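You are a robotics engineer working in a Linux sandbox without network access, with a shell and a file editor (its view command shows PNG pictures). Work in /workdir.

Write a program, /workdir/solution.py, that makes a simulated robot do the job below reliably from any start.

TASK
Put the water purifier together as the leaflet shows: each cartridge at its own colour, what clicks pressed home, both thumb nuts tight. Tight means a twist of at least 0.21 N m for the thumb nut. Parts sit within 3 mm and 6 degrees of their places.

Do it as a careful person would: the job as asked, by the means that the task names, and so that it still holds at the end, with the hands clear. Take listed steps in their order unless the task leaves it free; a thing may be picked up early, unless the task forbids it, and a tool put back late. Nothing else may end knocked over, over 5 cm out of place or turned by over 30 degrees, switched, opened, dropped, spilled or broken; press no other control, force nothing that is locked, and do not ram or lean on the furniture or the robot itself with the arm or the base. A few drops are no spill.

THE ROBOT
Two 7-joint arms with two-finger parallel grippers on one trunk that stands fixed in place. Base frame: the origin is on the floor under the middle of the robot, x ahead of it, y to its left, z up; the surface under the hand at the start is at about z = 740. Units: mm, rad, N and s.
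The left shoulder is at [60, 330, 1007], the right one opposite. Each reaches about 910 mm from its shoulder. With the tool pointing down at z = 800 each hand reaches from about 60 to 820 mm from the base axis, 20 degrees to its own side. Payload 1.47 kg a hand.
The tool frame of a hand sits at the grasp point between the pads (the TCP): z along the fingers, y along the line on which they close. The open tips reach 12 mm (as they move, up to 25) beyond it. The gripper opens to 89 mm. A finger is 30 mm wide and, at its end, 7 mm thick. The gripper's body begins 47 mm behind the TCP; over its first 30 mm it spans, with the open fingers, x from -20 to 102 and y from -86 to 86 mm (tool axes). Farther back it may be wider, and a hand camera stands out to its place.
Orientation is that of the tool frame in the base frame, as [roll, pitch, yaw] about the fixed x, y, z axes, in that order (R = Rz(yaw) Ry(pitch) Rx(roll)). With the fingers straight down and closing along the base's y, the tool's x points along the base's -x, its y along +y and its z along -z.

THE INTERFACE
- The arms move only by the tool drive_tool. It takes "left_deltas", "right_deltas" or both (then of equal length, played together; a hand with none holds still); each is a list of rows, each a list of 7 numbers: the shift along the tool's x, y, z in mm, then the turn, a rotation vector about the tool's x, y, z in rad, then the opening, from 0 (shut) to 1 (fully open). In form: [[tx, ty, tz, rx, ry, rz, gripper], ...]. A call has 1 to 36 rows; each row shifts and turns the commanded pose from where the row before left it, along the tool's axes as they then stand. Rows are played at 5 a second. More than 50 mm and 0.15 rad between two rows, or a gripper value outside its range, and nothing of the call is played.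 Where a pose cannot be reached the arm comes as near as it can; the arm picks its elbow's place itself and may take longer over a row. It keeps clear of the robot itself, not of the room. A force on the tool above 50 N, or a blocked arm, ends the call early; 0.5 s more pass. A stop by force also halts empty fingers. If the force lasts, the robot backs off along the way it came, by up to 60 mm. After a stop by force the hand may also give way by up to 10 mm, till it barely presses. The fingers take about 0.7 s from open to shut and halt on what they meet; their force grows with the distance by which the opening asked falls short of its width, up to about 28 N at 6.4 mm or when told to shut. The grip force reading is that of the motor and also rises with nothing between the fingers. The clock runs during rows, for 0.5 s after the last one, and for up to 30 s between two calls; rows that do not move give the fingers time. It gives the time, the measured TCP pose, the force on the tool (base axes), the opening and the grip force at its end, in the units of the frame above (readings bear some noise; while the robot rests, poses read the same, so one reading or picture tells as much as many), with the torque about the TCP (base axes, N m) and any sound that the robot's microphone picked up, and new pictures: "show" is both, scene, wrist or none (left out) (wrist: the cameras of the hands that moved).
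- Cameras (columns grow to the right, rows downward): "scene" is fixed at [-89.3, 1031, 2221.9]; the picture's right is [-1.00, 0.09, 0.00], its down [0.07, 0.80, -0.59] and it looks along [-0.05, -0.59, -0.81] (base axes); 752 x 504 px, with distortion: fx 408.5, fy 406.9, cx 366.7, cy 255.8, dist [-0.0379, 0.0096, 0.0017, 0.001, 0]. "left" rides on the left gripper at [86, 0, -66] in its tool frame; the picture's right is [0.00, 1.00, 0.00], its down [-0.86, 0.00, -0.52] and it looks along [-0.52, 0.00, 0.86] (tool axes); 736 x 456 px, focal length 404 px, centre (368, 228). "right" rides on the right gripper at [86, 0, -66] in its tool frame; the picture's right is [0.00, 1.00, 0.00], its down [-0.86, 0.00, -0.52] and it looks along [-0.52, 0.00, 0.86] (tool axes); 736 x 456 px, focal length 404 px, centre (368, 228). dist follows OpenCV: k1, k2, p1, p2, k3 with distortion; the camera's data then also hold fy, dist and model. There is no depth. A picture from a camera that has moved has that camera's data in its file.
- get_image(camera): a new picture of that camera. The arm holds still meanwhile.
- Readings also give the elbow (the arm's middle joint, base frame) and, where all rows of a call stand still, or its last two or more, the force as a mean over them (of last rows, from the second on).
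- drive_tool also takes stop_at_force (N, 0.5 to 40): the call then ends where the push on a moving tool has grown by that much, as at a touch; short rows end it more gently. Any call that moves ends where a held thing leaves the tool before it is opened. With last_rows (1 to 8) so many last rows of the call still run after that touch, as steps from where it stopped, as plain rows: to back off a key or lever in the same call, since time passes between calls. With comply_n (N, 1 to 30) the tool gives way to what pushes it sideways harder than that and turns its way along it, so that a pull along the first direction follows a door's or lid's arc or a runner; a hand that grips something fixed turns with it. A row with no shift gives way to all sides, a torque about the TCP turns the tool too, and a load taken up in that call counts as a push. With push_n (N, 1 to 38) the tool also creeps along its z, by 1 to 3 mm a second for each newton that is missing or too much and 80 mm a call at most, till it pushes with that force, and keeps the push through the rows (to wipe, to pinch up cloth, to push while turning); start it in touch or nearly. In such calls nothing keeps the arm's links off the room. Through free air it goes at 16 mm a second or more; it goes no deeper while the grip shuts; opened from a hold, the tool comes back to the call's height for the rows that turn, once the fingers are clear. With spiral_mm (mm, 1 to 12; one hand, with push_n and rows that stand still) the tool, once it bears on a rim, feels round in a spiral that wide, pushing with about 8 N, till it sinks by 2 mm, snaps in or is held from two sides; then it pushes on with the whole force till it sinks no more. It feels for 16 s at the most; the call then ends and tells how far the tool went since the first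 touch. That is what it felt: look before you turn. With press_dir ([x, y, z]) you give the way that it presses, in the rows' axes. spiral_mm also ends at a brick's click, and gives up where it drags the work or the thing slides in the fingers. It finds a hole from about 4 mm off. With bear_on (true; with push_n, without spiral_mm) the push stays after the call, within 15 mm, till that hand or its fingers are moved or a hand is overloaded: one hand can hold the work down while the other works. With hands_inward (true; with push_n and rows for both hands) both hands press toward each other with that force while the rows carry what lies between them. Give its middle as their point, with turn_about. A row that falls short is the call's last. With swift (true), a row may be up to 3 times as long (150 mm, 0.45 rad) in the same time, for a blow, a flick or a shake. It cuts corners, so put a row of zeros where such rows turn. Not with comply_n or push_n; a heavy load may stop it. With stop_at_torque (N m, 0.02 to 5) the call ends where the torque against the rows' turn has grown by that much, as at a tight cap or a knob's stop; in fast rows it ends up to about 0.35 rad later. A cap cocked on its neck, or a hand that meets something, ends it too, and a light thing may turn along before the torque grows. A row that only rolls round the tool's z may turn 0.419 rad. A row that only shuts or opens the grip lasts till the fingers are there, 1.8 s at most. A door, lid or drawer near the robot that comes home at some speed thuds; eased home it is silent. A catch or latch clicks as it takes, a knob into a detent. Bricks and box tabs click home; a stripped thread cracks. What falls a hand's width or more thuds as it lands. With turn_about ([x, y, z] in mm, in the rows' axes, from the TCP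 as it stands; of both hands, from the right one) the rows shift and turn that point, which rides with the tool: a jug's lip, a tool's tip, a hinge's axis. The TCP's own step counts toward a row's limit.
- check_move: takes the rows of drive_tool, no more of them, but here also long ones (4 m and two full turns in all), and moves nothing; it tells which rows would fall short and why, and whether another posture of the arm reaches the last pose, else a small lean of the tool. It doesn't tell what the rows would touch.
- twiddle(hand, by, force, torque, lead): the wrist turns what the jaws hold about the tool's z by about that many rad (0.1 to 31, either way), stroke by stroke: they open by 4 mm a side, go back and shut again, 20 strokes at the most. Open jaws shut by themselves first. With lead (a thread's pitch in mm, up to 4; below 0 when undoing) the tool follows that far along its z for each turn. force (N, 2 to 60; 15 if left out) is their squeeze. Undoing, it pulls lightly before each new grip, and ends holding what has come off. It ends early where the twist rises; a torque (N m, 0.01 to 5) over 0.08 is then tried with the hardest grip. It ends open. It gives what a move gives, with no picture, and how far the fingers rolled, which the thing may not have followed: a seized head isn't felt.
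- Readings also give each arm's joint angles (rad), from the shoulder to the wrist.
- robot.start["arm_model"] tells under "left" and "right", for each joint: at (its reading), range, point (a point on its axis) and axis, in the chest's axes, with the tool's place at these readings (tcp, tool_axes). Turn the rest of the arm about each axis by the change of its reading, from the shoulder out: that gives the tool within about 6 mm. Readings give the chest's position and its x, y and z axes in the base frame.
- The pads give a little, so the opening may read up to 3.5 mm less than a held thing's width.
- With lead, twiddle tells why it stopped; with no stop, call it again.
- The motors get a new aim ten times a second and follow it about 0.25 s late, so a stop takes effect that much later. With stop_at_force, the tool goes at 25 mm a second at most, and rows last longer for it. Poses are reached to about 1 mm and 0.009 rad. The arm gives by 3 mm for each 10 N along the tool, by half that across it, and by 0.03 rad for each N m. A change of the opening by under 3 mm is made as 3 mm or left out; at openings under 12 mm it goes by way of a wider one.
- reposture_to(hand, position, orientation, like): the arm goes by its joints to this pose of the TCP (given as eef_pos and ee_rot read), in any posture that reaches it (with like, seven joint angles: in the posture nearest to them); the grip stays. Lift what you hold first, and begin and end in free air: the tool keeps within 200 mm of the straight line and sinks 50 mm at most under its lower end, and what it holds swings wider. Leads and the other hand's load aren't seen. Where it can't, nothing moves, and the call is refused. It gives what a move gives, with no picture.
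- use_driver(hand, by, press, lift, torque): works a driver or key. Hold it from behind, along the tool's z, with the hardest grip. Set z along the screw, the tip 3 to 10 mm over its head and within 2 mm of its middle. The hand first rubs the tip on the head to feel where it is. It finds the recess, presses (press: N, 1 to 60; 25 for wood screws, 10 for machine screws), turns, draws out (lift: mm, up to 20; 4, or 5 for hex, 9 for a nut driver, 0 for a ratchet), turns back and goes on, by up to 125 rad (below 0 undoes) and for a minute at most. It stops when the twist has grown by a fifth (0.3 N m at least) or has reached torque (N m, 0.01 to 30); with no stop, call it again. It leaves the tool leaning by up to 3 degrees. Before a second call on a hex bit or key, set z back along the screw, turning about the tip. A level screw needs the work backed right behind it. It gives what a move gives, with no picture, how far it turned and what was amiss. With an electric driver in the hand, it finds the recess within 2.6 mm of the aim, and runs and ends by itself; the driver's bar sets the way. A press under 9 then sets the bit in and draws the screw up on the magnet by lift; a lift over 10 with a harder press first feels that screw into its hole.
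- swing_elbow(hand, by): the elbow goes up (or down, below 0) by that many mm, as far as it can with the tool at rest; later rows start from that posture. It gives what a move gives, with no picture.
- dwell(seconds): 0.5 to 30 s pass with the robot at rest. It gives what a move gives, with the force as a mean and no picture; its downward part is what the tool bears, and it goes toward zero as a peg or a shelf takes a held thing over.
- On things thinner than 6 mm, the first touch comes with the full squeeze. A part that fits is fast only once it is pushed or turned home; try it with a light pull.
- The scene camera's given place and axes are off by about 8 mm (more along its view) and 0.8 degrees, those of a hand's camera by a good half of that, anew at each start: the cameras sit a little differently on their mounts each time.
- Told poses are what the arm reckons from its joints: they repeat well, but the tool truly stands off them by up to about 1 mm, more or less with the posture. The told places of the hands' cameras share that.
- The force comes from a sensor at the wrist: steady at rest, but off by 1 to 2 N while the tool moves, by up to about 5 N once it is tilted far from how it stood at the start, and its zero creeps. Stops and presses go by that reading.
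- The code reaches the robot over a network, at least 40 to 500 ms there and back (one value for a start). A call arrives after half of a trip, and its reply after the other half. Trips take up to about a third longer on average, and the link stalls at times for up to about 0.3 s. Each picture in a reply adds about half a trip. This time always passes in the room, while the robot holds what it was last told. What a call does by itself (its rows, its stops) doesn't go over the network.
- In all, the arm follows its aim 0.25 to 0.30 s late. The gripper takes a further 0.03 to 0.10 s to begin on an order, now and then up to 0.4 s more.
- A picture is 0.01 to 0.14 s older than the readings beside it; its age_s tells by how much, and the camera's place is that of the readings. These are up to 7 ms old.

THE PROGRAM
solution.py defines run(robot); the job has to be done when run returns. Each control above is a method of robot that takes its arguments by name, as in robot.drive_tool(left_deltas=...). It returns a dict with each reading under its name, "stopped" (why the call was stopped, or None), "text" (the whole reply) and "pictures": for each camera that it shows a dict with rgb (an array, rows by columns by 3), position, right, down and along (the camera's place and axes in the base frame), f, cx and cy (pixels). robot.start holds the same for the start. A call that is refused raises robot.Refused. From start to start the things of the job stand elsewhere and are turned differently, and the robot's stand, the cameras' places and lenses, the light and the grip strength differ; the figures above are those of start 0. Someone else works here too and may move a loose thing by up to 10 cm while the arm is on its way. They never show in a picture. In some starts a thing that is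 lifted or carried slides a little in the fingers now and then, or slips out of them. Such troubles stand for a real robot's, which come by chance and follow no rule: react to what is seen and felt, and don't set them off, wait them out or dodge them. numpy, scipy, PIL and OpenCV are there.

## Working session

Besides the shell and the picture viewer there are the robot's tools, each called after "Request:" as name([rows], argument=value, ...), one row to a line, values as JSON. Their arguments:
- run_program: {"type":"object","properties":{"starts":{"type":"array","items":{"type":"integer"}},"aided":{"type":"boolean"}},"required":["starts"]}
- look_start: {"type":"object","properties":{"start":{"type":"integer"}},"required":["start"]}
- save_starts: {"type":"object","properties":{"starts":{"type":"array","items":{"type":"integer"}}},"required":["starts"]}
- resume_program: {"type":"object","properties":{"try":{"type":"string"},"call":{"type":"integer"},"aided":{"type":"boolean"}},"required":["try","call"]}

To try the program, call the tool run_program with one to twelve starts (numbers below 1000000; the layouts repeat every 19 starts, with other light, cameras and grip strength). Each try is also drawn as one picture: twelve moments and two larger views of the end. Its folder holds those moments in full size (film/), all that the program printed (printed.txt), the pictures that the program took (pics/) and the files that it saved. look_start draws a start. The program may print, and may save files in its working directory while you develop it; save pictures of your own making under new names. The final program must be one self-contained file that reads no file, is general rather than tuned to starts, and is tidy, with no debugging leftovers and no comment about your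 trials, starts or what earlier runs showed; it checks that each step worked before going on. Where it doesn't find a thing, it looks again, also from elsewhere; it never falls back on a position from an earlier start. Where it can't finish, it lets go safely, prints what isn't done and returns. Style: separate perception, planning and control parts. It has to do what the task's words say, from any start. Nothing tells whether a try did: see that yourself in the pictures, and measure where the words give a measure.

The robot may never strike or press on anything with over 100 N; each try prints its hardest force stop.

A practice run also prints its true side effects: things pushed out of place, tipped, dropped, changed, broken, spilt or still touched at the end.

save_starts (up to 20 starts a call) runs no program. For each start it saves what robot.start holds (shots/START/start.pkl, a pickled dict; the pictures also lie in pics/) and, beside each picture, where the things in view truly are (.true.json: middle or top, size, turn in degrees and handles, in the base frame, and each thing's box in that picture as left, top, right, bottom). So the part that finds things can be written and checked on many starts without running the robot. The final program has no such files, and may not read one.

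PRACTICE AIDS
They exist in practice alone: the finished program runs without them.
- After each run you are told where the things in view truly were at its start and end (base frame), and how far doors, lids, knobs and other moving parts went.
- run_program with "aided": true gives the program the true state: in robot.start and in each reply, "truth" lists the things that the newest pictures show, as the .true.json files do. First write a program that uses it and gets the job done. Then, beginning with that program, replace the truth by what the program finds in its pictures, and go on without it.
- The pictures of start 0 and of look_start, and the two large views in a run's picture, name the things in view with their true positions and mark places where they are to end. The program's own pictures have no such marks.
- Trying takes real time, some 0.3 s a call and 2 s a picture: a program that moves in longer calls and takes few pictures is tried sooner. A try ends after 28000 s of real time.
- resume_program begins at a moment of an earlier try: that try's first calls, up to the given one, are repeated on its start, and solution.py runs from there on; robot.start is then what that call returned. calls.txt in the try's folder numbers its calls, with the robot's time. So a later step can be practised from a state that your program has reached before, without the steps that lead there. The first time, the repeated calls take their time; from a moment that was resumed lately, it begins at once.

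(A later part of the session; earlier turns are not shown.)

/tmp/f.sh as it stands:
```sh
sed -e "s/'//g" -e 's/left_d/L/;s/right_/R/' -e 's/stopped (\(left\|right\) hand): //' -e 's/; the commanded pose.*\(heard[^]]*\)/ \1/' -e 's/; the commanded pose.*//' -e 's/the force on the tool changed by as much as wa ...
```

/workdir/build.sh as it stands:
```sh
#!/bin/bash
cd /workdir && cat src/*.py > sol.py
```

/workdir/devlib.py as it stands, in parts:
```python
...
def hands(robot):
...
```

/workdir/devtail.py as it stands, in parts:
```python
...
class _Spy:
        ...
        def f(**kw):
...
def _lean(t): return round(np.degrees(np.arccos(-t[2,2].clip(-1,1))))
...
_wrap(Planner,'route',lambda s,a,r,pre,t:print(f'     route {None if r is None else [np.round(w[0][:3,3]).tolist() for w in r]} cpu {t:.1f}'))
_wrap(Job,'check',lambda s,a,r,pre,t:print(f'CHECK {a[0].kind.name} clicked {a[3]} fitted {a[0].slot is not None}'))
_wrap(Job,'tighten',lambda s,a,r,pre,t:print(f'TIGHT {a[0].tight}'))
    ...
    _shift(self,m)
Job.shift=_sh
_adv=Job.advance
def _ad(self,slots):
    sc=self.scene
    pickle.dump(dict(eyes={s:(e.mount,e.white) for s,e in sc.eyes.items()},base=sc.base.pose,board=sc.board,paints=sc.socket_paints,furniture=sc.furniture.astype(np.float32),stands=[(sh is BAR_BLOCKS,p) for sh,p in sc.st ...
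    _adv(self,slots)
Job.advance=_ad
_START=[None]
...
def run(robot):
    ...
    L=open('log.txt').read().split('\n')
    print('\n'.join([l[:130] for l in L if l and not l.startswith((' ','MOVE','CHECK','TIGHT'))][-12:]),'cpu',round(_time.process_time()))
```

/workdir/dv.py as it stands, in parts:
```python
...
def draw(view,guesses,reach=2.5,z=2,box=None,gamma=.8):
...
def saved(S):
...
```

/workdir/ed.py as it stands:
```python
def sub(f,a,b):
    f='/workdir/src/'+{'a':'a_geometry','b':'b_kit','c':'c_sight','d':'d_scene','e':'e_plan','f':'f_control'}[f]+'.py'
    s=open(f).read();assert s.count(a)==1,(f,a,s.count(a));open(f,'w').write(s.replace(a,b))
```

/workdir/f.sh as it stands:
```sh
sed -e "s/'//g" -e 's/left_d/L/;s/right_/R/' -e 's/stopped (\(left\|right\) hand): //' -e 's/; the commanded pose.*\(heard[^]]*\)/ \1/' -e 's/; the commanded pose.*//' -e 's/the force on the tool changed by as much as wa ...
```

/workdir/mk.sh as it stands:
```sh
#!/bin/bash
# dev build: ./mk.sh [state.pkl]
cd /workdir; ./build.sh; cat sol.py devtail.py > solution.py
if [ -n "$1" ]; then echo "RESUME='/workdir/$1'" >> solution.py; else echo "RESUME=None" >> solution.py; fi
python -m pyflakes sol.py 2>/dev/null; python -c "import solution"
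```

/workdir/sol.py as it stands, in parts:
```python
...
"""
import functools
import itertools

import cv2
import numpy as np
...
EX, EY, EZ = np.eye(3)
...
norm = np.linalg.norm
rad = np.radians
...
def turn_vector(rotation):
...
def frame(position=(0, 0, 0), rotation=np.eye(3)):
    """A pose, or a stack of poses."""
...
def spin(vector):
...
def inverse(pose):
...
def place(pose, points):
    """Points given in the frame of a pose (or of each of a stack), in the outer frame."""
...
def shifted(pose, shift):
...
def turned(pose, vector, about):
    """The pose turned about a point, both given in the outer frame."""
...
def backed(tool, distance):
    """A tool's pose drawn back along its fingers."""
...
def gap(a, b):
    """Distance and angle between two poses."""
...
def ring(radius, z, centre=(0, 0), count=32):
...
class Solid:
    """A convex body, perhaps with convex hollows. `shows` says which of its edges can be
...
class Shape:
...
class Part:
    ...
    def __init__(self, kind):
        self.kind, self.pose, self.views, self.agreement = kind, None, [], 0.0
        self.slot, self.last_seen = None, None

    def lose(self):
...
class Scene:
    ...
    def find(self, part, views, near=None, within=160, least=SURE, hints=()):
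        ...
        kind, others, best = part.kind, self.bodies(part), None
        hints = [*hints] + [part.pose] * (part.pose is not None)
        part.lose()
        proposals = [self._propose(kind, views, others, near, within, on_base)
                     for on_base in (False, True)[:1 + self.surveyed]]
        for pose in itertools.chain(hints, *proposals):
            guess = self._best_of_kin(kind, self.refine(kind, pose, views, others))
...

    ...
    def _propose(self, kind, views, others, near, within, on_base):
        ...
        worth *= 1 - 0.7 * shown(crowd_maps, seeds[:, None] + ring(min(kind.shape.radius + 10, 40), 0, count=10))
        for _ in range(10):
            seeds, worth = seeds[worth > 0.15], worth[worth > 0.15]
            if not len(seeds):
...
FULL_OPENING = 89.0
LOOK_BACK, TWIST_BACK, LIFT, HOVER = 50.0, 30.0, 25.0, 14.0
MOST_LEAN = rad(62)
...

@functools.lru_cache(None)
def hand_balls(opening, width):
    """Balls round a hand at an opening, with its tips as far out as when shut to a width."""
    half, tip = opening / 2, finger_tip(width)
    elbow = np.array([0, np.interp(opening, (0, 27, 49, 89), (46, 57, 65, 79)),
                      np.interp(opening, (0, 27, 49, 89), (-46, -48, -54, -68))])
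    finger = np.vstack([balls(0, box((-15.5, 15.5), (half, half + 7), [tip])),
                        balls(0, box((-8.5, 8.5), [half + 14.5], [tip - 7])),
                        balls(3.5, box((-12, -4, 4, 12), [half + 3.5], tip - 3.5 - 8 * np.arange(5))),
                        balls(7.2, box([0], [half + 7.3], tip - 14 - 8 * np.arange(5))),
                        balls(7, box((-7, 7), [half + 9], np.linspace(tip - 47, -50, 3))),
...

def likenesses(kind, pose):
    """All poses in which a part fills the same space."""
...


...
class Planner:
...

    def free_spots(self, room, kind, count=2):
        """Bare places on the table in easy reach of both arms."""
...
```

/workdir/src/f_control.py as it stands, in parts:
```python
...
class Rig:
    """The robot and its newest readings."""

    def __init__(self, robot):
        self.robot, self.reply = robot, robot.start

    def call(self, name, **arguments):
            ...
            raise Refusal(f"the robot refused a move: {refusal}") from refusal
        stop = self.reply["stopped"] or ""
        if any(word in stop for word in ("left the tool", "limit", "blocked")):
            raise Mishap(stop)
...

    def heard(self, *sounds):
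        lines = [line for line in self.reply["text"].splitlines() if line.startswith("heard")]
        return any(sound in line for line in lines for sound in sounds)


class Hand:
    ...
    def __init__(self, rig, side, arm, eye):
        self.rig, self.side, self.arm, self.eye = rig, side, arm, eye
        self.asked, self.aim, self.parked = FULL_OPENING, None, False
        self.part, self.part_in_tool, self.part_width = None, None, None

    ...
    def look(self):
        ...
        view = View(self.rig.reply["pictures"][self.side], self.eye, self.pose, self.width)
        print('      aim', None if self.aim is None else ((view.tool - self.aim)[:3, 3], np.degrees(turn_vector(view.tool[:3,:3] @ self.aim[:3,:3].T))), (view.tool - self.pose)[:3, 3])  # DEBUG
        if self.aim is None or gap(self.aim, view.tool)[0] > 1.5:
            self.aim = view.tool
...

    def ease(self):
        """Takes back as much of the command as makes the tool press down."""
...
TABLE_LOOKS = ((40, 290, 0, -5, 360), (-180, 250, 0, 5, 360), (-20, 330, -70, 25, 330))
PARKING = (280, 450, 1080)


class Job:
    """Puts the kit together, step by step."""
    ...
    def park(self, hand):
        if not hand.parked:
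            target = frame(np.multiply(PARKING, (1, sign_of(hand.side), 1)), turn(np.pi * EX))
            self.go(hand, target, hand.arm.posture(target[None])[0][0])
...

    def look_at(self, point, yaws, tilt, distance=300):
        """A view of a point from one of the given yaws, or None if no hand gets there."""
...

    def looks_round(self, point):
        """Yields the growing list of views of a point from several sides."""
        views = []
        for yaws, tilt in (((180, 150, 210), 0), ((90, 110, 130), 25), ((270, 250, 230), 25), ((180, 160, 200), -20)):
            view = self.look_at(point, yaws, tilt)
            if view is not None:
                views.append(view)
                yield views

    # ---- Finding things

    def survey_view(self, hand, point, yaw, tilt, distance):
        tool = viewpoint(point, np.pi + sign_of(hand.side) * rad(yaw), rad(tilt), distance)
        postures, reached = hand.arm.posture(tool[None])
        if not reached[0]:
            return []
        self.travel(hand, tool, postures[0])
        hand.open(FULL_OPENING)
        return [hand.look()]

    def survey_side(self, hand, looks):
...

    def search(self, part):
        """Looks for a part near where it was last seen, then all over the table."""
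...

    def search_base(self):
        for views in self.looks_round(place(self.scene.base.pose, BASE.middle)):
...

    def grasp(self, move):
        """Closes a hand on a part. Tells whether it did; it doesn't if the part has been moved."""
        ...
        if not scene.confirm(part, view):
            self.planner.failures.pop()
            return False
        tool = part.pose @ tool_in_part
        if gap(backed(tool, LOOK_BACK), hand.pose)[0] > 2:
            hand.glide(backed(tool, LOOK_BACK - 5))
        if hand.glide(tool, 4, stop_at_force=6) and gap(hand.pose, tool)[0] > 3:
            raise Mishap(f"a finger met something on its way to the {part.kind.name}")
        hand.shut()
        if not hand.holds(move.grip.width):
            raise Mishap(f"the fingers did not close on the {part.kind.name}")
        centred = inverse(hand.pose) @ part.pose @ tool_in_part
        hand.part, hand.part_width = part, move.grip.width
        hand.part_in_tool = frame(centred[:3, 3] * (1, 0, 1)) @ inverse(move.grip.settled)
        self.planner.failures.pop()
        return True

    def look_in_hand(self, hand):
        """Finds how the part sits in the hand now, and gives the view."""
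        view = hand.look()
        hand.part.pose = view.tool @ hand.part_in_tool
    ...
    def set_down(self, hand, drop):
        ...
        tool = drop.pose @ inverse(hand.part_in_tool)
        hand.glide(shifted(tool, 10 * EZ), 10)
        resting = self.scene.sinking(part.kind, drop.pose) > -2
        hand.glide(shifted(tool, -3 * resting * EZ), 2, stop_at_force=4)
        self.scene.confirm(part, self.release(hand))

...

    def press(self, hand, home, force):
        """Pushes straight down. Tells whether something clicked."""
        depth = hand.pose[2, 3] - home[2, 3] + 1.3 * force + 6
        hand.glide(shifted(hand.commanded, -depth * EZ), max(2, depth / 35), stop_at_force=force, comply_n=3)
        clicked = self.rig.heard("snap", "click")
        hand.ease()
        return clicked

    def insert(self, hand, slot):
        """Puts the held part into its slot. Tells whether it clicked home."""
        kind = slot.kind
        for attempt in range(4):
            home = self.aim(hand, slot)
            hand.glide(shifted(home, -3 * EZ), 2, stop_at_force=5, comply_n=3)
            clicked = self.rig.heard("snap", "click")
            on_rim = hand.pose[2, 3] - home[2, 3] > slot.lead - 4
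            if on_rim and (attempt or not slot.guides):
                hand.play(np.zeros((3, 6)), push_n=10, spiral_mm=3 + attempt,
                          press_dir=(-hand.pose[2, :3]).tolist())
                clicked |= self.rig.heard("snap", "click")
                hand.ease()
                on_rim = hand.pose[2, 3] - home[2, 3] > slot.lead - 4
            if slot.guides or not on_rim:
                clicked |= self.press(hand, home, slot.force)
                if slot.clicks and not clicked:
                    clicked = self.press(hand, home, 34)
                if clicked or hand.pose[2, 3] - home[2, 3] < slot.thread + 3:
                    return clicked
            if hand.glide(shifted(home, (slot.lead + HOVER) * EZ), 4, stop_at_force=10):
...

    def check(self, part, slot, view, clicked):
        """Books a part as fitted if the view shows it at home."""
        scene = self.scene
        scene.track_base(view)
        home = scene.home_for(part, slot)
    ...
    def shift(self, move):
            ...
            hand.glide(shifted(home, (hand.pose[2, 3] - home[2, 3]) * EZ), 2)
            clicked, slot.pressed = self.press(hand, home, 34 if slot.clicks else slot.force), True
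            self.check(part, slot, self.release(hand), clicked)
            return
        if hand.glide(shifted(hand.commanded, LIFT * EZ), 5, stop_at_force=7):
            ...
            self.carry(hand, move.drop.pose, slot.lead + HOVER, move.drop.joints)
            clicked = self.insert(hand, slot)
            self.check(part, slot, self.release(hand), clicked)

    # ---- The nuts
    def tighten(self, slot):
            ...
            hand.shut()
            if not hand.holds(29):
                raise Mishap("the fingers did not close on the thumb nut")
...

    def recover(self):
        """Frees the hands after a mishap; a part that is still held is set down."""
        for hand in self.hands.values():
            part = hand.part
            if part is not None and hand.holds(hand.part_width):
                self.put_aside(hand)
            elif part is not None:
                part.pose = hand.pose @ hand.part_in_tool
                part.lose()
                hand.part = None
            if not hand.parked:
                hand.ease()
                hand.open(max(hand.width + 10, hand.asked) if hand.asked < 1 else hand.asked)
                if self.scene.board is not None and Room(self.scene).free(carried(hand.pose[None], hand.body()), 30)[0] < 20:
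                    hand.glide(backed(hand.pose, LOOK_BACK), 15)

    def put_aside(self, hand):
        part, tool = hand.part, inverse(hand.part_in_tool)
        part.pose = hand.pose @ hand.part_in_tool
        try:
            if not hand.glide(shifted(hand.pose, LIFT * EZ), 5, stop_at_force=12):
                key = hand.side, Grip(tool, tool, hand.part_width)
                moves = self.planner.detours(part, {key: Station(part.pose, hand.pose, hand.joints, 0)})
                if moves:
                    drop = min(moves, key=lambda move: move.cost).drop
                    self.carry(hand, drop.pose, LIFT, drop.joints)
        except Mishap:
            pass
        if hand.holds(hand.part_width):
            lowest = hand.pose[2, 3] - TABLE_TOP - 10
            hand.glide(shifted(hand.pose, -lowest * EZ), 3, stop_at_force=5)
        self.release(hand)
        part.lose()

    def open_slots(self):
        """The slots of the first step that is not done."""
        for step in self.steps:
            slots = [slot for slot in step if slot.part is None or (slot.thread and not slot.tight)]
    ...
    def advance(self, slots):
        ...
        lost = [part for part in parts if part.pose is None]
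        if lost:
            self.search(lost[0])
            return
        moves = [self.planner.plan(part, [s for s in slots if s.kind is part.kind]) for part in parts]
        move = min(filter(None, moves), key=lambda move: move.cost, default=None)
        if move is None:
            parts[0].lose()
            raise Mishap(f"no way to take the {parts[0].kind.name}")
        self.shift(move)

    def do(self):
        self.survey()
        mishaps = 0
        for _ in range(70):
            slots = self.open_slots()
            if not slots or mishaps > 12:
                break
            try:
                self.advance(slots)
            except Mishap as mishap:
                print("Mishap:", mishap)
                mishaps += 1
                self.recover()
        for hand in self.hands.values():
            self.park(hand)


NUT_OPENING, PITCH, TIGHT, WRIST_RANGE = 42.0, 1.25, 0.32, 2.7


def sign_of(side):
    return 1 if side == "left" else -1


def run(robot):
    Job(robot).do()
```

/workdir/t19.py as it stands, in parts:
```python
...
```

View /workdir/v/a.png

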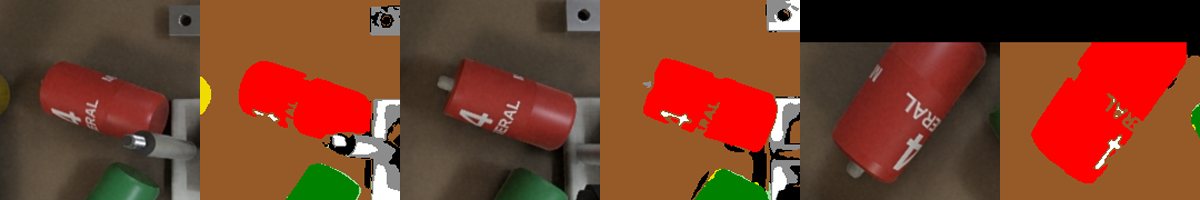

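```bash
cd /workdir; python - <<'E'
from ed import sub
sub('b','Solid(nipple, WHITE, "outline")','Solid(nipple, SHINY, "outline")')
sub('d','if guess.agreement < 0.3 or kind in (SPOUT, BASE):','if guess.agreement < 0.22 or kind in (SPOUT, BASE):')
sub('d','''        rivals = [guess] + [self.refine(kind, guess.pose @ change, guess.views, guess.others)
                            for change in changes]
        odds = np.array([1 + 0.15 * (r.pose[2, 2] > 0.7) - 0.2 * (self.sinking(kind, r.pose) > 2.5)
                         for r in rivals])''','''        rivals = [guess]
        for pose in guess.pose @ np.array(changes):
            rise = self.sinking(kind, pose) - self.sinking(kind, guess.pose) if kind in (NUT, KNOB) else 0
            rivals.append(self.refine(kind, shifted(pose, rise * EZ), guess.views, guess.others))
        odds = np.array([1 + 0.15 * (r.pose[2, 2] > 0.7) - 0.3 * (not self.possible(kind, r.pose, r.others))
                         for r in rivals])''')
sub('d','''        if self.convincing(part.kind, guess) and moved(part.kind, before, guess.pose) < 5:
            part.take(guess)
            return True
''','''        if self.convincing(part.kind, guess) and moved(part.kind, before, guess.pose) < 5:
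            rival = guess if part.kind is BAR else self._best_of_kin(part.kind, guess)
            mistaken = rival.agreement > guess.agreement + 0.08 and rival.evidence > guess.evidence
            part.take(rival if mistaken else guess)
            return not mistaken
''')
E
./build.sh; (OMP_NUM_THREADS=1 python t3.py 19 20 21 22 23 24 25 26 27 28 > o1.txt & OMP_NUM_THREADS=1 python t3.py 29 30 31 32 33 34 35 36 37 > o2.txt; wait); cat o1.txt o2.txt | bash f.sh
```

```text
19 True [9.23 0.14] t 26.8
20 True [9.5 0.85] t 17.9
21 True [10.06 0.03] t 48.3
22 True [9.59 0.78] 
 grid err [-0.06 0.25 -3.42] tilt 11/11 agree 0.81 t 21
23 True [9.59 0.01] 
 LOST thumb nut t 21.6
24 True [9.34 0.49] t 20.1
25 True [9.87 0.34] t 18
26 True [9.95 0.64] t 17.1
27 True [9.76 1.38] 
 blue cartridge err [ 2.14 -10.05 0.2 ] tilt 90/90 agree 0.79 t 15.1
28 True [9.06 0.67] t 20.7
29 True [9.35 0.6 ] 
 blue cartridge err [ 5.4 -9.13 0.38] tilt 90/90 agree 0.77 t 25.3
30 True [ 9.17 -0.04] t 13.1
31 True [9.02 0.95] 
 red cartridge err [ -4.32 -10.07 -0.62] tilt 90/90 agree 0.75 t 33.8
32 True [9.82 0.24] t 24.6
33 True [10.91 0.75] t 18.4
34 True [10.06 0.76] t 20.1
35 True [9.59 0.71] t 17.6
36 True [ 9.3 -0.04] t 16.7
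37 True [8.96 0.73] t 35
```

```bash
cd /workdir; cat > t22.py <<'E'
from dv import *
ims=[]
for S,paint in ((27,BLUE),(29,BLUE),(31,RED)):
    sc,V=saved(S);k=CARTRIDGES[paint];p=[p for p in sc.parts if p.kind is k][0];o=sc.bodies(p)
    for pose in (p.pose,p.pose@turned(frame(),np.pi*EX,k.middle)):
        g=sc.refine(k,pose,V,o);print(S,g.centre,round(g.agreement,2),round(g.evidence),round(g.due),sc.possible(k,g.pose,o))
        W=sorted(g.views,key=lambda v:-Match(v,k.shape,g.pose,o,3).length.sum())[:2]
        ims+=[draw(v,[g],reach=3,z=3,box=390,gamma=.6) for v in W]
sheet(ims,4)
E
OMP_NUM_THREADS=1 python t22.py
```

```text
27 [571.17 328.94 772.2 ] 0.79 1163 1804 True
27 [568.54 339.27 772.18] 0.88 1183 1466 True
29 [623.38 380.85 772.39] 0.77 1117 1806 True
29 [617.82 390.22 772.28] 0.84 1027 1403 True
31 [680.75 213.89 771.31] 0.72 1048 2008 True
31 [684.28 223.95 771.46] 0.75 911 1565 True
```

View /workdir/v/a.png

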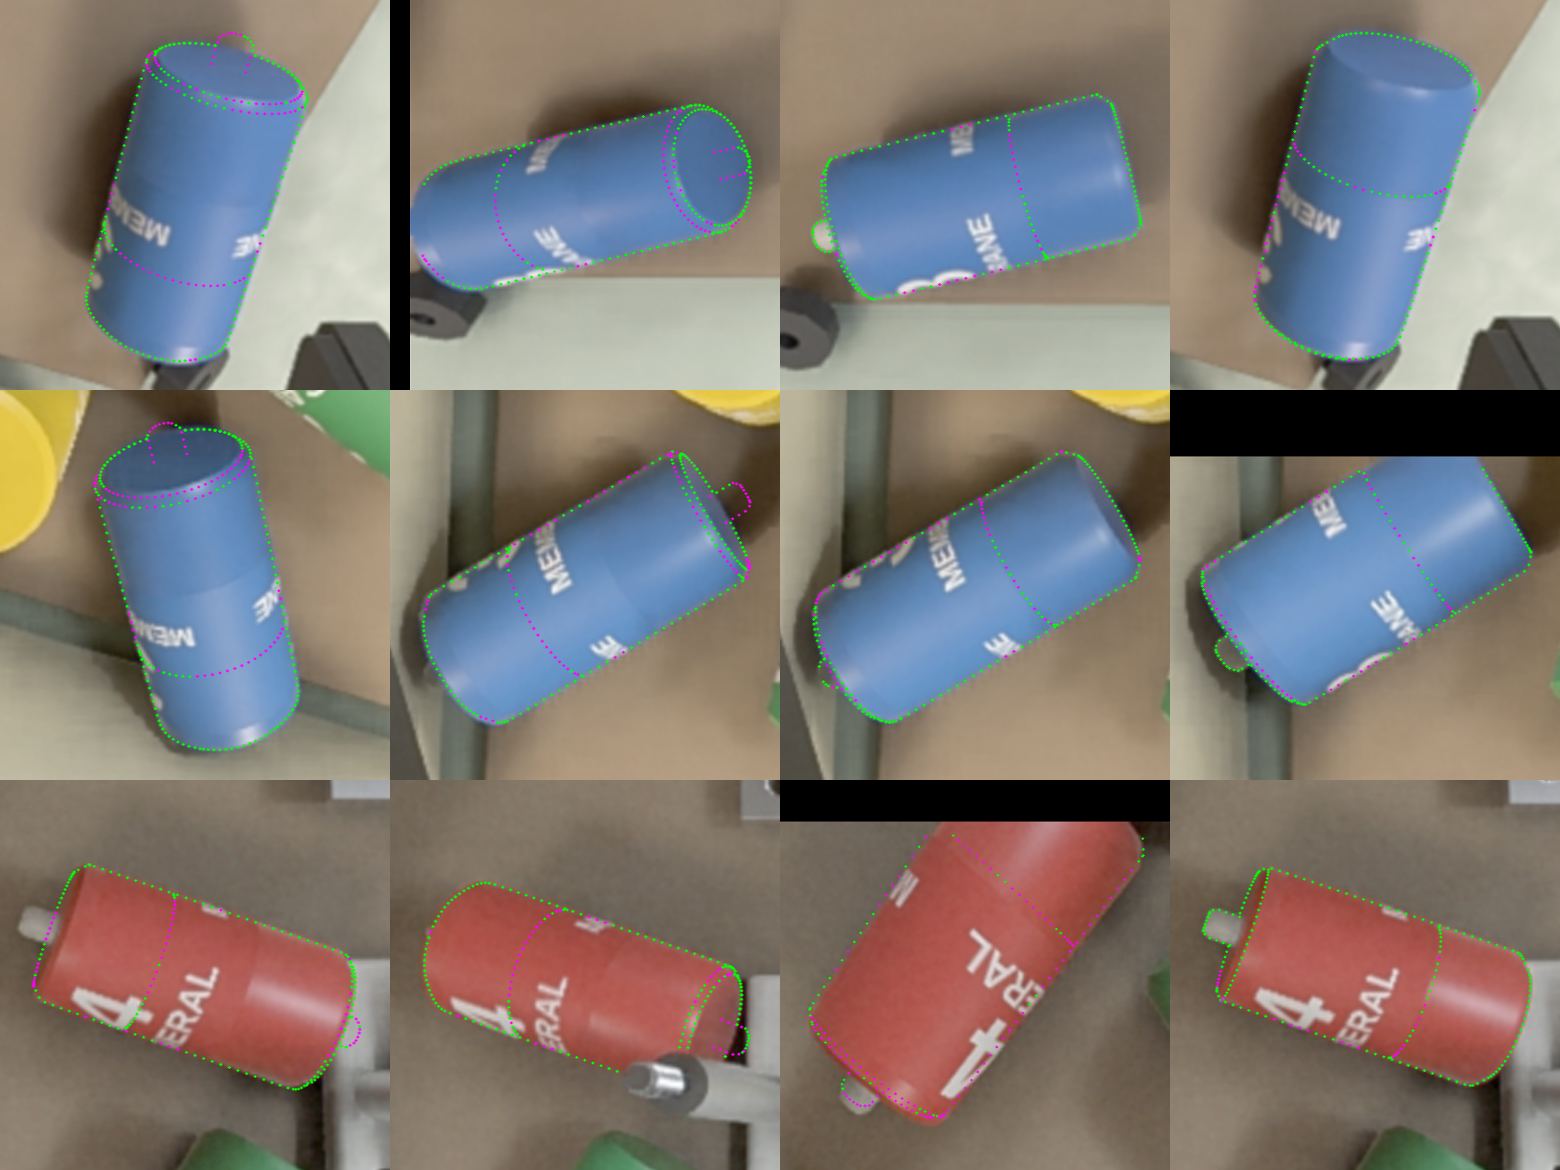

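```bash
cd /workdir; python - <<'E'
from ed import sub
sub('b','''faint=[(ring(23.1, 31), ring(1, 0)), (ring(23, 88), ring(0.92, 0.38)), (ring(21, 90), EZ)])''','''faint=[(ring(19.5, 0), -EZ), (ring(23.1, 31), ring(1, 0)),
                         (ring(23, 88), ring(0.92, 0.38)), (ring(21, 90), EZ)])''')
E
./build.sh; OMP_NUM_THREADS=1 python t22.py; OMP_NUM_THREADS=1 python t19.py 23 | bash f.sh;  OMP_NUM_THREADS=1 python t20.py 23 | bash f.sh | head -8
```

```text
27 [571.17 328.94 772.2 ] 0.79 1163 1804 True
27 [568.57 339.09 772.24] 0.89 1336 1621 True
29 [623.38 380.85 772.39] 0.77 1117 1806 True
29 [617.83 390.11 772.22] 0.87 1274 1631 True
31 [680.75 213.95 771.36] 0.72 1081 2012 True
31 [684.27 223.84 771.46] 0.78 1098 1738 True
23 [296.29 177.28 774.26] [297.65 184.78 746.83] [ 0. -0. -1.] 0.27 False True
23 [ 305.91 -391.71 775.32] [ 295.18 -396.06 746.84] [ 0. -0. -1.] 0.16 False True
23 [285.6 350.56 773.56] [287. 350.31 771.36] [ 0.59 -0. -0.8 ] 0.3 False True
23 [ 304.01 -189.06 774.67] [ 296.78 -194.6 746.84] [ 0. -0. -1.] 0.22 False True
23 [292.54 338.86 773.76] [290.54 340. 777.48] [ 0.66 -0.61 0.44] 0.13 False True
23 [ 299.35 -225.44 775.23] [ 303.45 -227.64 775.43] [-0.66 0.01 0.75] 0.27 False False
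23 [295.34 178.57 775.11] [292.22 179.93 746.82] [-0. 0. -1.] 0.14 False True
23 [ 298.86 -226.27 775.68] [ 302.67 -229.72 775.5 ] [ 0.74 0.04 -0.67] 0.2 False False
23 [431. 126. 747.] furn [-165.69]
 left [300.52 432.03] [4 4 4 4 4 4] False
 left [463.17 319.75] [4 4 4 4 4 4] False
 right [181.51 437.49] [4 4 4 4 4 4] True
 right [68.93 93.82] [3 3 4 3 3 3] False
 right [597.46 385.5 ] [4 4 4 4 4 4] True
 ev 249 [666.06 370.24 764.14] 4 0.6 [666.18 381.95 765.56]
 ev 124 [318.29 157.08 789.23] 2 0.62 [291.51 177. 779.97]
```

```bash
cd /workdir; python - <<'E'
from ed import sub
sub('d','''        for _ in range(10):
            seeds''','''        worth *= (1 - 0.015 * (seeds[:, 2] - self.ground(seeds) - 2 * kind.shape.half[2] - headroom + 20)).clip(0.5, 1)
        for _ in range(16):
            seeds''')
E
./build.sh; (OMP_NUM_THREADS=1 python t3.py 19 20 21 22 23 24 25 26 27 28 > o1.txt & OMP_NUM_THREADS=1 python t3.py 29 30 31 32 33 34 35 36 37 > o2.txt; wait); cat o1.txt o2.txt | bash f.sh | tr '\n' ';'
```

```text
19 True [9.23 0.14] t 24.9;20 True [9.5 0.85] t 17.6;21 True [10.06 0.03] t 39.6;22 True [9.59 0.78] ; grid err [-0.06 0.25 -3.41] tilt 11/11 agree 0.81 t 17;23 True [9.59 0.01] t 13.7;24 True [9.34 0.49] t 19.2;25 True [9.87 0.34] t 24;26 True [9.95 0.64] t 17.1;27 True [9.76 1.38] t 12.4;28 True [9.06 0.67] t 25.1;29 True [9.35 0.6 ] t 17.6;30 True [ 9.17 -0.04] t 10.8;31 True [9.02 0.95] t 20.6;32 True [9.82 0.24] t 25.1;33 True [10.91 0.75] t 14.2;34 True [10.06 0.76] t 23.2;35 True [9.59 0.71] t 17.9;36 True [ 9.3 -0.04] t 22.1;37 True [8.96 0.73] t 45.8;
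```

```bash
cd /workdir; python - <<'E'
from ed import sub
# ---------- planning: dragging
sub('e','''def likenesses(kind, pose):''','''@functools.lru_cache(None)
def touches():
    """The ways to set the shut fingertips on a point from above."""
    poses = [spin(yaw * EZ) @ tool_on((EX, 0, -EZ, np.zeros(3), 0, 0), lean, roll)
             for yaw in np.arange(12) * np.pi / 6
             for lean, roll in rad([(0, 0), (25, 0), (-25, 0), (45, 0), (-45, 0), (0, 25), (0, -25)])]
    return [Grip(pose, pose, 0.0) for pose in poses]


def likenesses(kind, pose):''')
sub('e','''    def free_spots(self, room''','''    def drag(self, part):
        """A move that draws a part into the open under a fingertip, or None."""
        room, solid = Room(self.scene, part), part.kind.shape.solids[0]
        middle = place(part.pose, solid.centre)
        top = solid.span(solid.centre[None], solid.centre + 200 * part.pose[2, :3], 0)[1][0] * 200
        touch = frame(middle + top * EZ)
        shifts = ring(DRAG, 0, count=16)
        skin = place(part.pose, part.kind.skin) + 2 * EZ
        bodies = [balls(0, (skin + share * shift)) for share in (0, 0.25, 0.5, 0.75, 1) for shift in shifts]
        firm = np.minimum(clearance(np.array(bodies), room.firm, 40), room.beside_furniture(np.array(bodies)))
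        firm = firm.reshape(5, -1)
        far = np.min([norm((middle + shifts - arm.shoulder)[:, :2], axis=1) for arm in self.arms.values()], 0)
        costs = ((np.minimum(firm[0], 0) - firm.min(0)).clip(0) - 0.15 * firm[-1] + 0.04 * abs(far - 480)
                 - 0.05 * clearance(np.array(bodies[-16:]), room.loose, 40))
        starts, moves = self.stations(room, touches(), touch[None], LIFT, 0.8), []
        for k in np.argsort(costs)[:6] if starts else ():
            halfway, ends = (self.stations(room, touches(), shifted(touch, share * shifts[k])[None], LIFT, 0, costs=costs[k] / 2)
                             for share in (0.5, 1))
            moves += [Move(part, *key, starts[key], ends[key], None) for key in ends if key in starts and key in halfway]
        return min(moves, key=lambda move: move.cost, default=None)

    def free_spots(self, room''')
sub('e','''LOOK_BACK, TWIST_BACK, LIFT, HOVER = 50.0, 30.0, 25.0, 14.0''','''LOOK_BACK, TWIST_BACK, LIFT, HOVER, DRAG = 50.0, 30.0, 25.0, 14.0, 60.0''')
sub('e','''costs=costs[k] / 2)''','''costs=costs[k])''')
sub('d','''        self.slot, self.last_seen = None, None
''','''        self.slot, self.last_seen, self.misses = None, None, 0
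''')

# ---------- control
sub('f','''        self.robot, self.reply = robot, robot.start
''','''        self.robot, self.reply, self.clicked = robot, robot.start, False
''')
sub('f','''        stop = self.reply["stopped"] or ""
''','''        sounds = " ".join(line for line in self.reply["text"].splitlines() if line.startswith("heard"))
        for sound in re.findall("snap|click|pop", sounds):
            self.clicked = sound != "pop"
        stop = self.reply["stopped"] or ""
''')
sub('f','''
    def heard(self, *sounds):
        lines = [line for line in self.reply["text"].splitlines() if line.startswith("heard")]
        return any(sound in line for line in lines for sound in sounds)
''','')
sub('f','''    """The robot and its newest readings."""''','''    """The robot, its newest readings, and whether the last thing heard was a part clicking home."""''')
sub('a','import itertools\n','import itertools\nimport re\n')
s=open('src/f_control.py').read()
s=s.replace('''        print('      aim', None if self.aim is None else ((view.tool - self.aim)[:3, 3], np.degrees(turn_vector(view.tool[:3,:3] @ self.aim[:3,:3].T))), (view.tool - self.pose)[:3, 3])  # DEBUG
''','')
s=s.replace('''NUT_OPENING, PITCH, TIGHT, WRIST_RANGE = 42.0, 1.25, 0.32, 2.7


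def sign_of(side):
    return 1 if side == "left" else -1


''','')
s=s.replace('''PARKING = (280, 450, 1080)
''','''PARKING = (280, 450, 1080)
NUT_WIDTH, NUT_OPENING, PITCH, TIGHT, WRIST_RANGE = 29.0, 42.0, 1.25, 0.32, 2.7
MOST_MISHAPS, MOST_MOVES, RISKY = 25, 110, 30.0
''').replace('hand.holds(29)','hand.holds(NUT_WIDTH)')
s=s.replace('sign_of(hand.side)','hand.outward').replace('''        self.asked, self.aim, self.parked = FULL_OPENING, None, False
''','''        self.outward = 1 if side == "left" else -1
        self.asked, self.aim, self.parked = FULL_OPENING, None, False
''')
def cut(a,b,new):
    global s
    i=s.index(a);j=s.index(b,i);s=s[:i]+new+s[j:]
cut('    def look_at(self','    def looks_round','''    def look_from(self, hand, tool, posture):
        """A list with the view from a pose; it is empty if the hand does not get there."""
        try:
            hand.open(FULL_OPENING if self.is_free(hand) else hand.asked)
            self.travel(hand, tool, posture)
        except Mishap:
            self.recover()
            return []
        hand.open(FULL_OPENING)
        return [hand.look()]

''')
cut('    def looks_round','    # ---- Finding','''    def looks_round(self, point):
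        """Yields the growing list of views of a point from several sides."""
        views = []
        for yaws, tilt in (((180, 150, 210), 0), ((90, 110, 130), 25), ((270, 250, 230), 25), ((180, 160, 200), -20)):
            tools = np.array([viewpoint(point, rad(yaw), rad(tilt), 300) for yaw in yaws])
            found = self.planner.best_posture(tools, FULL_OPENING)
            if found is not None:
                views = views + self.look_from(self.hands[found[0]], *found[1:])
                yield views

    def is_free(self, hand):
        return self.scene.board is None or Room(self.scene).free(carried(hand.pose[None], hand.body()), 40)[0] > 30

''')
s=s.replace('''        if not reached[0]:
            return []
        self.travel(hand, tool, postures[0])
        hand.open(FULL_OPENING)
        return [hand.look()]
''','''        return self.look_from(hand, tool, postures[0]) if reached[0] else []
''')
cut('    def search(self','    def search_base','''    def search(self, part, slots):
        """Looks for a part near where it was last seen, then all over the table."""
        scene, views = self.scene, []
        hints = [scene.base.pose @ shifted(slot.home, slot.thread * EZ) for slot in slots]
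        if part.last_seen is not None:
            near = np.array([*part.last_seen[:2], TABLE_TOP + 20])
            for views in self.looks_round(near):
                if len(views) > 1 and scene.find(part, views, near, 220, CLEAR, hints):
                    break
            if part.pose is not None or scene.find(part, views, near, 300, SURE, hints):
                scene.audit(views, part)
                return
        for hand in self.hands.values():
            views = self.survey_side(hand, TABLE_LOOKS + BASE_LOOKS)
            if scene.find(part, views, hints=hints):
                scene.audit(views, part)
                return
        for x, y in itertools.product((380, 560, 780), (150, -150, 420, -420)):
            views = max(itertools.islice(self.looks_round(np.array([x, y, TABLE_TOP])), 2), key=len, default=[])
            if scene.find(part, views):
                return
        raise Mishap(f"the {part.kind.name} is not to be seen")

''')
cut('    def grasp(self','        if hand.glide(tool, 4, stop_at_force=6) and gap','''    def approach(self, move, opening):
        """Brings a hand in front of a part. Gives the tool's pose at the part as it is seen
        from there, or None if the part no longer lies as it did."""
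        scene, hand, part = self.scene, self.hands[move.side], move.part
        start = backed(move.pick.tool, LOOK_BACK)
        if opening < hand.asked:
            hand.open(opening)
        self.travel(hand, start, hand.arm.solve(move.pick.joints[None], start)[0][0])
        hand.open(opening)
        view, tool_in_part = hand.look(), inverse(part.pose) @ move.pick.tool
        scene.audit([view], part)
        if BASE.shape.distance(place(inverse(scene.base.pose), part.centre[None]))[0] < 40:
            scene.track_base(view)
        if not scene.confirm(part, view):
            return None
        tool = part.pose @ tool_in_part
        if gap(backed(tool, LOOK_BACK), hand.pose)[0] > 2:
            hand.glide(backed(tool, LOOK_BACK - 5))
        return tool

    def grasp(self, move):
        """Closes a hand on a part. Tells whether it did; it doesn't if the part has been moved."""
        hand, part = self.hands[move.side], move.part
        self.planner.failures.append((move.side, move.pick.tool))
        tool = self.approach(move, self.planner.opening(move))
        if tool is None:
            self.planner.failures.pop()
            return False
        part.misses += 1
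''')
s=s.replace('''        centred = inverse(hand.pose) @ part.pose @ tool_in_part
''','''        centred = inverse(hand.pose) @ tool
''').replace('''        self.planner.failures.pop()
        return True
''','''        self.planner.failures.pop()
        part.misses, self.rig.clicked = 0, False
        return True

    def drag(self, move):
        """Draws a part that can't be gripped as it lies into the open, under a fingertip."""
        hand, part = self.hands[move.side], move.part
        tool = self.approach(move, 0.0)
        if tool is None:
            return
        part.misses, shift = 0, (move.drop.tool - move.pick.tool)[:3, 3]
        hand.glide(backed(tool, 10), 10, stop_at_force=5)
        if hand.glide(shifted(tool, -8 * EZ), 2, stop_at_force=3):
            hand.glide(shifted(hand.pose, -3 * EZ))
            hand.glide(shifted(hand.commanded, shift), 4, stop_at_force=9)
        part.pose = shifted(part.pose, (hand.pose - tool)[:3, 3] * (1, 1, 0))
        hand.glide(backed(hand.pose, LOOK_BACK), 15)
        part.lose()
''')
s=s.replace('''        hand.glide(shifted(tool, 10 * EZ), 10)
        resting = self.scene.sinking(part.kind, drop.pose) > -2
        hand.glide(shifted(tool, -3 * resting * EZ), 2, stop_at_force=4)
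''','''        hand.glide(shifted(tool, (SOCKET_DEPTH + 4) * EZ), 10)
        resting = self.scene.sinking(part.kind, drop.pose) > -2
        hand.glide(shifted(tool, -3 * resting * EZ), 2, stop_at_force=4)
        if part.kind is SPOUT and hand.pose[2, 3] - tool[2, 3] > 8:
            hand.feel_in(5)
''')
s=s.replace('''    def ease(self):''','''    def feel_in(self, width):
        """Feels round in a spiral for the opening on whose rim the held part bears."""
        self.play(np.zeros((3, 6)), push_n=10, spiral_mm=width, press_dir=(-self.pose[2, :3]).tolist())
        self.ease()

    def ease(self):''')
cut('    def press(self','    def check(self','''    def press(self, hand, home, force):
        """Pushes straight down until the force is reached."""
        depth = hand.pose[2, 3] - home[2, 3] + 1.3 * force + 6
        hand.glide(shifted(hand.commanded, -depth * EZ), max(2, depth / 35), stop_at_force=force, comply_n=3)
        hand.ease()

    def insert(self, hand, slot):
        """Puts the held part into its slot and presses it home."""
        def on_rim():
            return hand.pose[2, 3] - home[2, 3] > slot.lead - 4

        for attempt in range(4):
            home = self.aim(hand, slot)
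            hand.glide(shifted(home, -3 * EZ), 2, stop_at_force=5, comply_n=3)
            if on_rim() and (attempt or not slot.guides):
                hand.feel_in(3 + attempt)
            if slot.guides or not on_rim():
                self.press(hand, home, slot.force)
                if slot.clicks and not self.rig.clicked:
                    self.press(hand, home, HARD_PRESS)
                if self.rig.clicked or hand.pose[2, 3] - home[2, 3] < slot.thread + 3:
                    return
            if hand.glide(shifted(home, (slot.lead + HOVER) * EZ), 4, stop_at_force=10):
                self.press(hand, home, slot.force)
                return
        raise Mishap(f"the {slot.kind.name} would not go in")

''')
s=s.replace('''    def check(self, part, slot, view, clicked):
        """Books a part as fitted if the view shows it at home."""
        scene = self.scene
''','''    def check(self, part, slot, view):
        """Books a part as fitted if the view shows it at home."""
        scene, clicked = self.scene, self.rig.clicked
''').replace('''            clicked, slot.pressed = self.press(hand, home, 34 if slot.clicks else slot.force), True
            self.check(part, slot, self.release(hand), clicked)
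''','''            self.press(hand, home, HARD_PRESS if slot.clicks else slot.force)
            slot.pressed = True
            self.check(part, slot, self.release(hand))
''').replace('''            clicked = self.insert(hand, slot)
            self.check(part, slot, self.release(hand), clicked)
''','''            self.insert(hand, slot)
            self.check(part, slot, self.release(hand))
''').replace('MOST_MISHAPS, MOST_MOVES, RISKY = 25, 110, 30.0','HARD_PRESS, RISKY, MOST_MISHAPS, MOST_MOVES = 34.0, 30.0, 25, 110')
cut('    def recover(self','    def open_slots','''    def recover(self):
        """Frees the hands after a mishap; a part that is still held is set down."""
        for hand in self.hands.values():
            if hand.part is not None and hand.holds(hand.part_width):
                with contextlib.suppress(Mishap):
                    self.put_aside(hand)
            with contextlib.suppress(Mishap):
                self.let_go(hand)

    def put_aside(self, hand):
        part, tool = hand.part, inverse(hand.part_in_tool)
        part.pose = hand.pose @ hand.part_in_tool
        if not hand.glide(shifted(hand.pose, LIFT * EZ), 5, stop_at_force=12):
            key = hand.side, Grip(tool, tool, hand.part_width)
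            moves = self.planner.detours(part, {key: Station(part.pose, hand.pose, hand.joints, 0)})
            if moves:
                drop = min(moves, key=lambda move: move.cost).drop
                self.carry(hand, drop.pose, LIFT + 15, drop.joints)

    def let_go(self, hand):
        """Lowers what a hand still holds until it rests, opens, and draws back."""
        part = hand.part
        if part is not None:
            try:
                if hand.holds(hand.part_width):
                    hand.glide(shifted(hand.pose, (TABLE_TOP + 10 - hand.pose[2, 3]) * EZ), 3, stop_at_force=5)
            finally:
                part.pose, hand.part = hand.pose @ hand.part_in_tool, None
                part.lose()
        if not hand.parked:
            hand.ease()
            if not hand.asked:
                hand.open(hand.width + 10)
            if not self.is_free(hand):
                hand.glide(backed(hand.pose, LOOK_BACK), 15)

''')
cut('        if lost:','def run(robot)','''        if lost:
            self.search(lost[0], [slot for slot in slots if slot.kind is lost[0].kind])
            return
        moves = [self.planner.plan(part, [s for s in slots if s.kind is part.kind]) for part in parts if part.misses < 3]
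        move = min(filter(None, moves), key=lambda move: move.cost, default=None)
        drags = filter(None, map(self.planner.drag, parts)) if move is None or move.cost > RISKY else iter(())
        drag = next(drags, None)
        if drag is not None:
            self.drag(drag)
        elif move is not None:
            self.shift(move)
        else:
            for part in parts:
                part.lose()
                part.misses = 0
            raise Mishap(f"no way to take the {parts[0].kind.name}")

    def review(self):
        """Looks the purifier over. Tells whether every part is still in its place."""
        for hand in self.hands.values():
            views = self.survey_side(hand, BASE_LOOKS[:1])
            if views and self.scene.track_base(views[0]):
                self.scene.audit(views)
        return not self.open_slots()

    def do(self):
        """Works until all is done or too much has gone wrong."""
        mishaps = 0
        for _ in range(MOST_MOVES):
            try:
                if not self.steps:
                    self.survey()
                elif self.open_slots():
                    self.advance(self.open_slots())
                elif self.review():
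                    return
            except Mishap as mishap:
                print("Setback:", mishap)
                mishaps += 1
                if mishaps > (MOST_MISHAPS if self.steps else 2):
                    return
                self.recover()

    def finish(self):
        """Gets the hands clear and tells what is left to do."""
        self.recover()
        for hand in self.hands.values():
            with contextlib.suppress(Mishap):
                self.park(hand)
        slots = [slot for step in self.steps for slot in step]
        left = [f"fit the {slot.kind.name}" for slot in slots if slot.part is None]
        left += ["tighten the thumb nut" for slot in slots if slot.thread and not slot.tight]
        if not slots:
            print("Not done: the kit was not made out, so nothing is fitted.")
        else:
            print("Not done: " + ", ".join(left) + "." if left else "The purifier is put together.")


''')
s=s.replace('''    Job(robot).do()
''','''    job = Job(robot)
    try:
        job.do()
    finally:
        job.finish()
''')
open('src/f_control.py','w').write(s)
sub('a','import functools\n','import contextlib\nimport functools\n')
sub('d','''        hints = [*hints] + [part.pose] * (part.pose is not None)
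        part.lose()
''','''        hints = [*hints] + [part.pose] * (part.pose is not None)
        part.lose()
        if not views:
            return False
''')
E
sed -i "s/clicked {a\[3\]} fitted/clicked {s.rig.clicked} fitted/" devtail.py
python - <<'E'
s=open('/workdir/devtail.py').read()
s=s.replace("Job.shift=_sh\n","""Job.shift=_sh
_drag=Job.drag
def _dr(self,m):
    print(f'DRAG {m.part.kind.name} {m.side} cost {m.cost:.1f} lean {_lean(m.pick.tool)} from {m.part.centre} by {(m.drop.tool-m.pick.tool)[:3,3]}')
    _drag(self,m)
Job.drag=_dr
""").replace("l[:130] for l in L if l and not l.startswith((' ','MOVE','CHECK','TIGHT'))][-12:]","l[:70] for l in L if l and not l.startswith((' ','MOVE','CHECK','TIGHT'))][-5:]")
open('/workdir/devtail.py','w').write(s)
E
cat > ov.sh <<'E'
#!/bin/bash
# ov.sh RUN_start : overview with call numbers
awk '/^ *#/{n=$1} /^MOVE|^Setb|^CHECK.*fitted False|^TIGHT|^DRAG|^Not done|^The pur|Error|  find /{print n,$0}' runs/$1*/log.txt | sed -e 's/ cpu.*//;s/cartridge/c./;s/\.[0-9][0-9]\( \|\]\)/\1/g' | bash f.sh ${2:-120}
E
chmod +x ov.sh; ls runs/027_*/s4*.pkl; ./mk.sh; cat p1.py | cut -c1-250
```

```text
runs/027_start25/s412.pkl
runs/027_start25/s442.pkl
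runs/027_start25/s450.pkl
runs/027_start25/s471.pkl
runs/027_start25/s480.pkl
runs/027_start25/s495.pkl
from dv import *
start=pickle.load(open('/workdir/shots/6/start.pkl','rb'))
def lean(t): return round(np.degrees(np.arccos(-t[2,2].clip(-1,1))))
def camup(t): return '^' if t[2,0]>.05 else 'v' if t[2,0]<-.05 else '-'
for S in map(int,sys.argv[1:]):
    sc,V=saved(S);sc.note_stands();pl=Planner(sc,start);t0=time.time();print('START',S,sc.base.pose[:2,3])
    for step in leaflet(sc.socket_paints):
        for n in range(12):
            todo=[s for s in step if s.part is None]
            if not todo: break
            t=time.time()
            mv=[pl.plan(p,[s for s in todo if s.kind is p.kind]) for p in sc.parts if p.slot is None and any(s.kind is p.kind for s in todo)]
            mv=[m for m in mv if m]
            if not mv: print('  NO PLAN',[s.kind.name for s in todo]);break
            m=min(mv,key=lambda m:m.cost)
            print(f'  {m.part.kind.name[:10]:10} {m.side[0]} {"goal " if m.slot else "stage"} cost {m.grip.cost:.1f}+{m.pick.cost:.1f}+{m.drop.cost:.1f} lean {lean(m.pick.tool)}{camup(m.pick.tool)} {lean(m.drop.tool)}{camup(m.drop.tool)} up {m.drop.p
            m.part.pose=m.drop.pose
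            if m.slot: m.slot.part=m.part;m.part.slot=m.slot
    print('  total',round(time.time()-t0))
```

```bash
cd /workdir; ./mk.sh runs/027_start25/s412.pkl; sed -n 410,414p runs/027_start25/calls.txt
```

```text
410 817.5 s drive_tool
411 818.9 s drive_tool
412 819.8 s drive_tool
413 821.4 s drive_tool
414 823.2 s drive_tool
```

Request:
resume_program(try="027_start25", call=412)

```text
start 25: the program ran to its end; ended at 874 s after 31 calls; force stops 0; side effects: none; picture: runs/028_start25/film.png
truly, at the start (base frame, mm): clamp bar middle [755.0, 65.0, 764.0], turned -90.0 degrees; drip grid middle [524.0, -266.0, 759.0], turned 117.0 degrees; sediment cartridge middle [695.0, 385.0, 799.0], turned -90.0 degrees; carbon cartridge middle [605.0, 300.0, 799.0], turned -90.0 degrees; membrane cartridge middle [605.0, 385.0, 799.0], turned -90.0 degrees; mineral cartridge middle [694.0, 273.0, 772.0], turned -27.0 degrees; link piece middle [772.0, -308.0, 759.0], turned 146.0 degrees; link piece middle [712.0, -210.0, 759.0], turned -12.0 degrees; thumb nut middle [434.0, 231.0, 747.0], turned -161.0 degrees; thumb nut middle [539.0, 335.0, 756.0], turned 46.0 degrees; spout middle [605.0, -250.0, 800.0], turned -90.0 degrees; flow knob middle [666.0, -316.0, 760.0], turned -95.0 degrees; purifier base middle [609.0, 65.0, 823.0], turned -90.0 degrees; brown purifier board middle [655.0, 65.0, 751.0], turned -90.0 degrees
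truly, at the end (base frame, mm): clamp bar middle [644.0, 64.0, 874.0], turned -91.0 degrees; drip grid middle [435.0, -315.0, 750.0], turned -68.0 degrees; sediment cartridge middle [645.0, 155.0, 811.0], turned 124.0 degrees; carbon cartridge middle [644.0, 95.0, 811.0], turned 77.0 degrees; membrane cartridge middle [644.0, 35.0, 812.0], turned -27.0 degrees; mineral cartridge middle [642.0, -25.0, 812.0], turned 93.0 degrees; link piece middle [643.0, 5.0, 861.0], turned -92.0 degrees; link piece middle [645.0, 125.0, 861.0], turned 89.0 degrees; thumb nut middle [642.0, -75.0, 885.0], turned -142.0 degrees; thumb nut middle [645.0, 205.0, 885.0], turned 154.0 degrees; spout middle [563.0, -22.0, 814.0], turned -91.0 degrees; flow knob middle [565.0, 156.0, 778.0], turned -17.0 degrees
The purifier is put together. cpu 3
```

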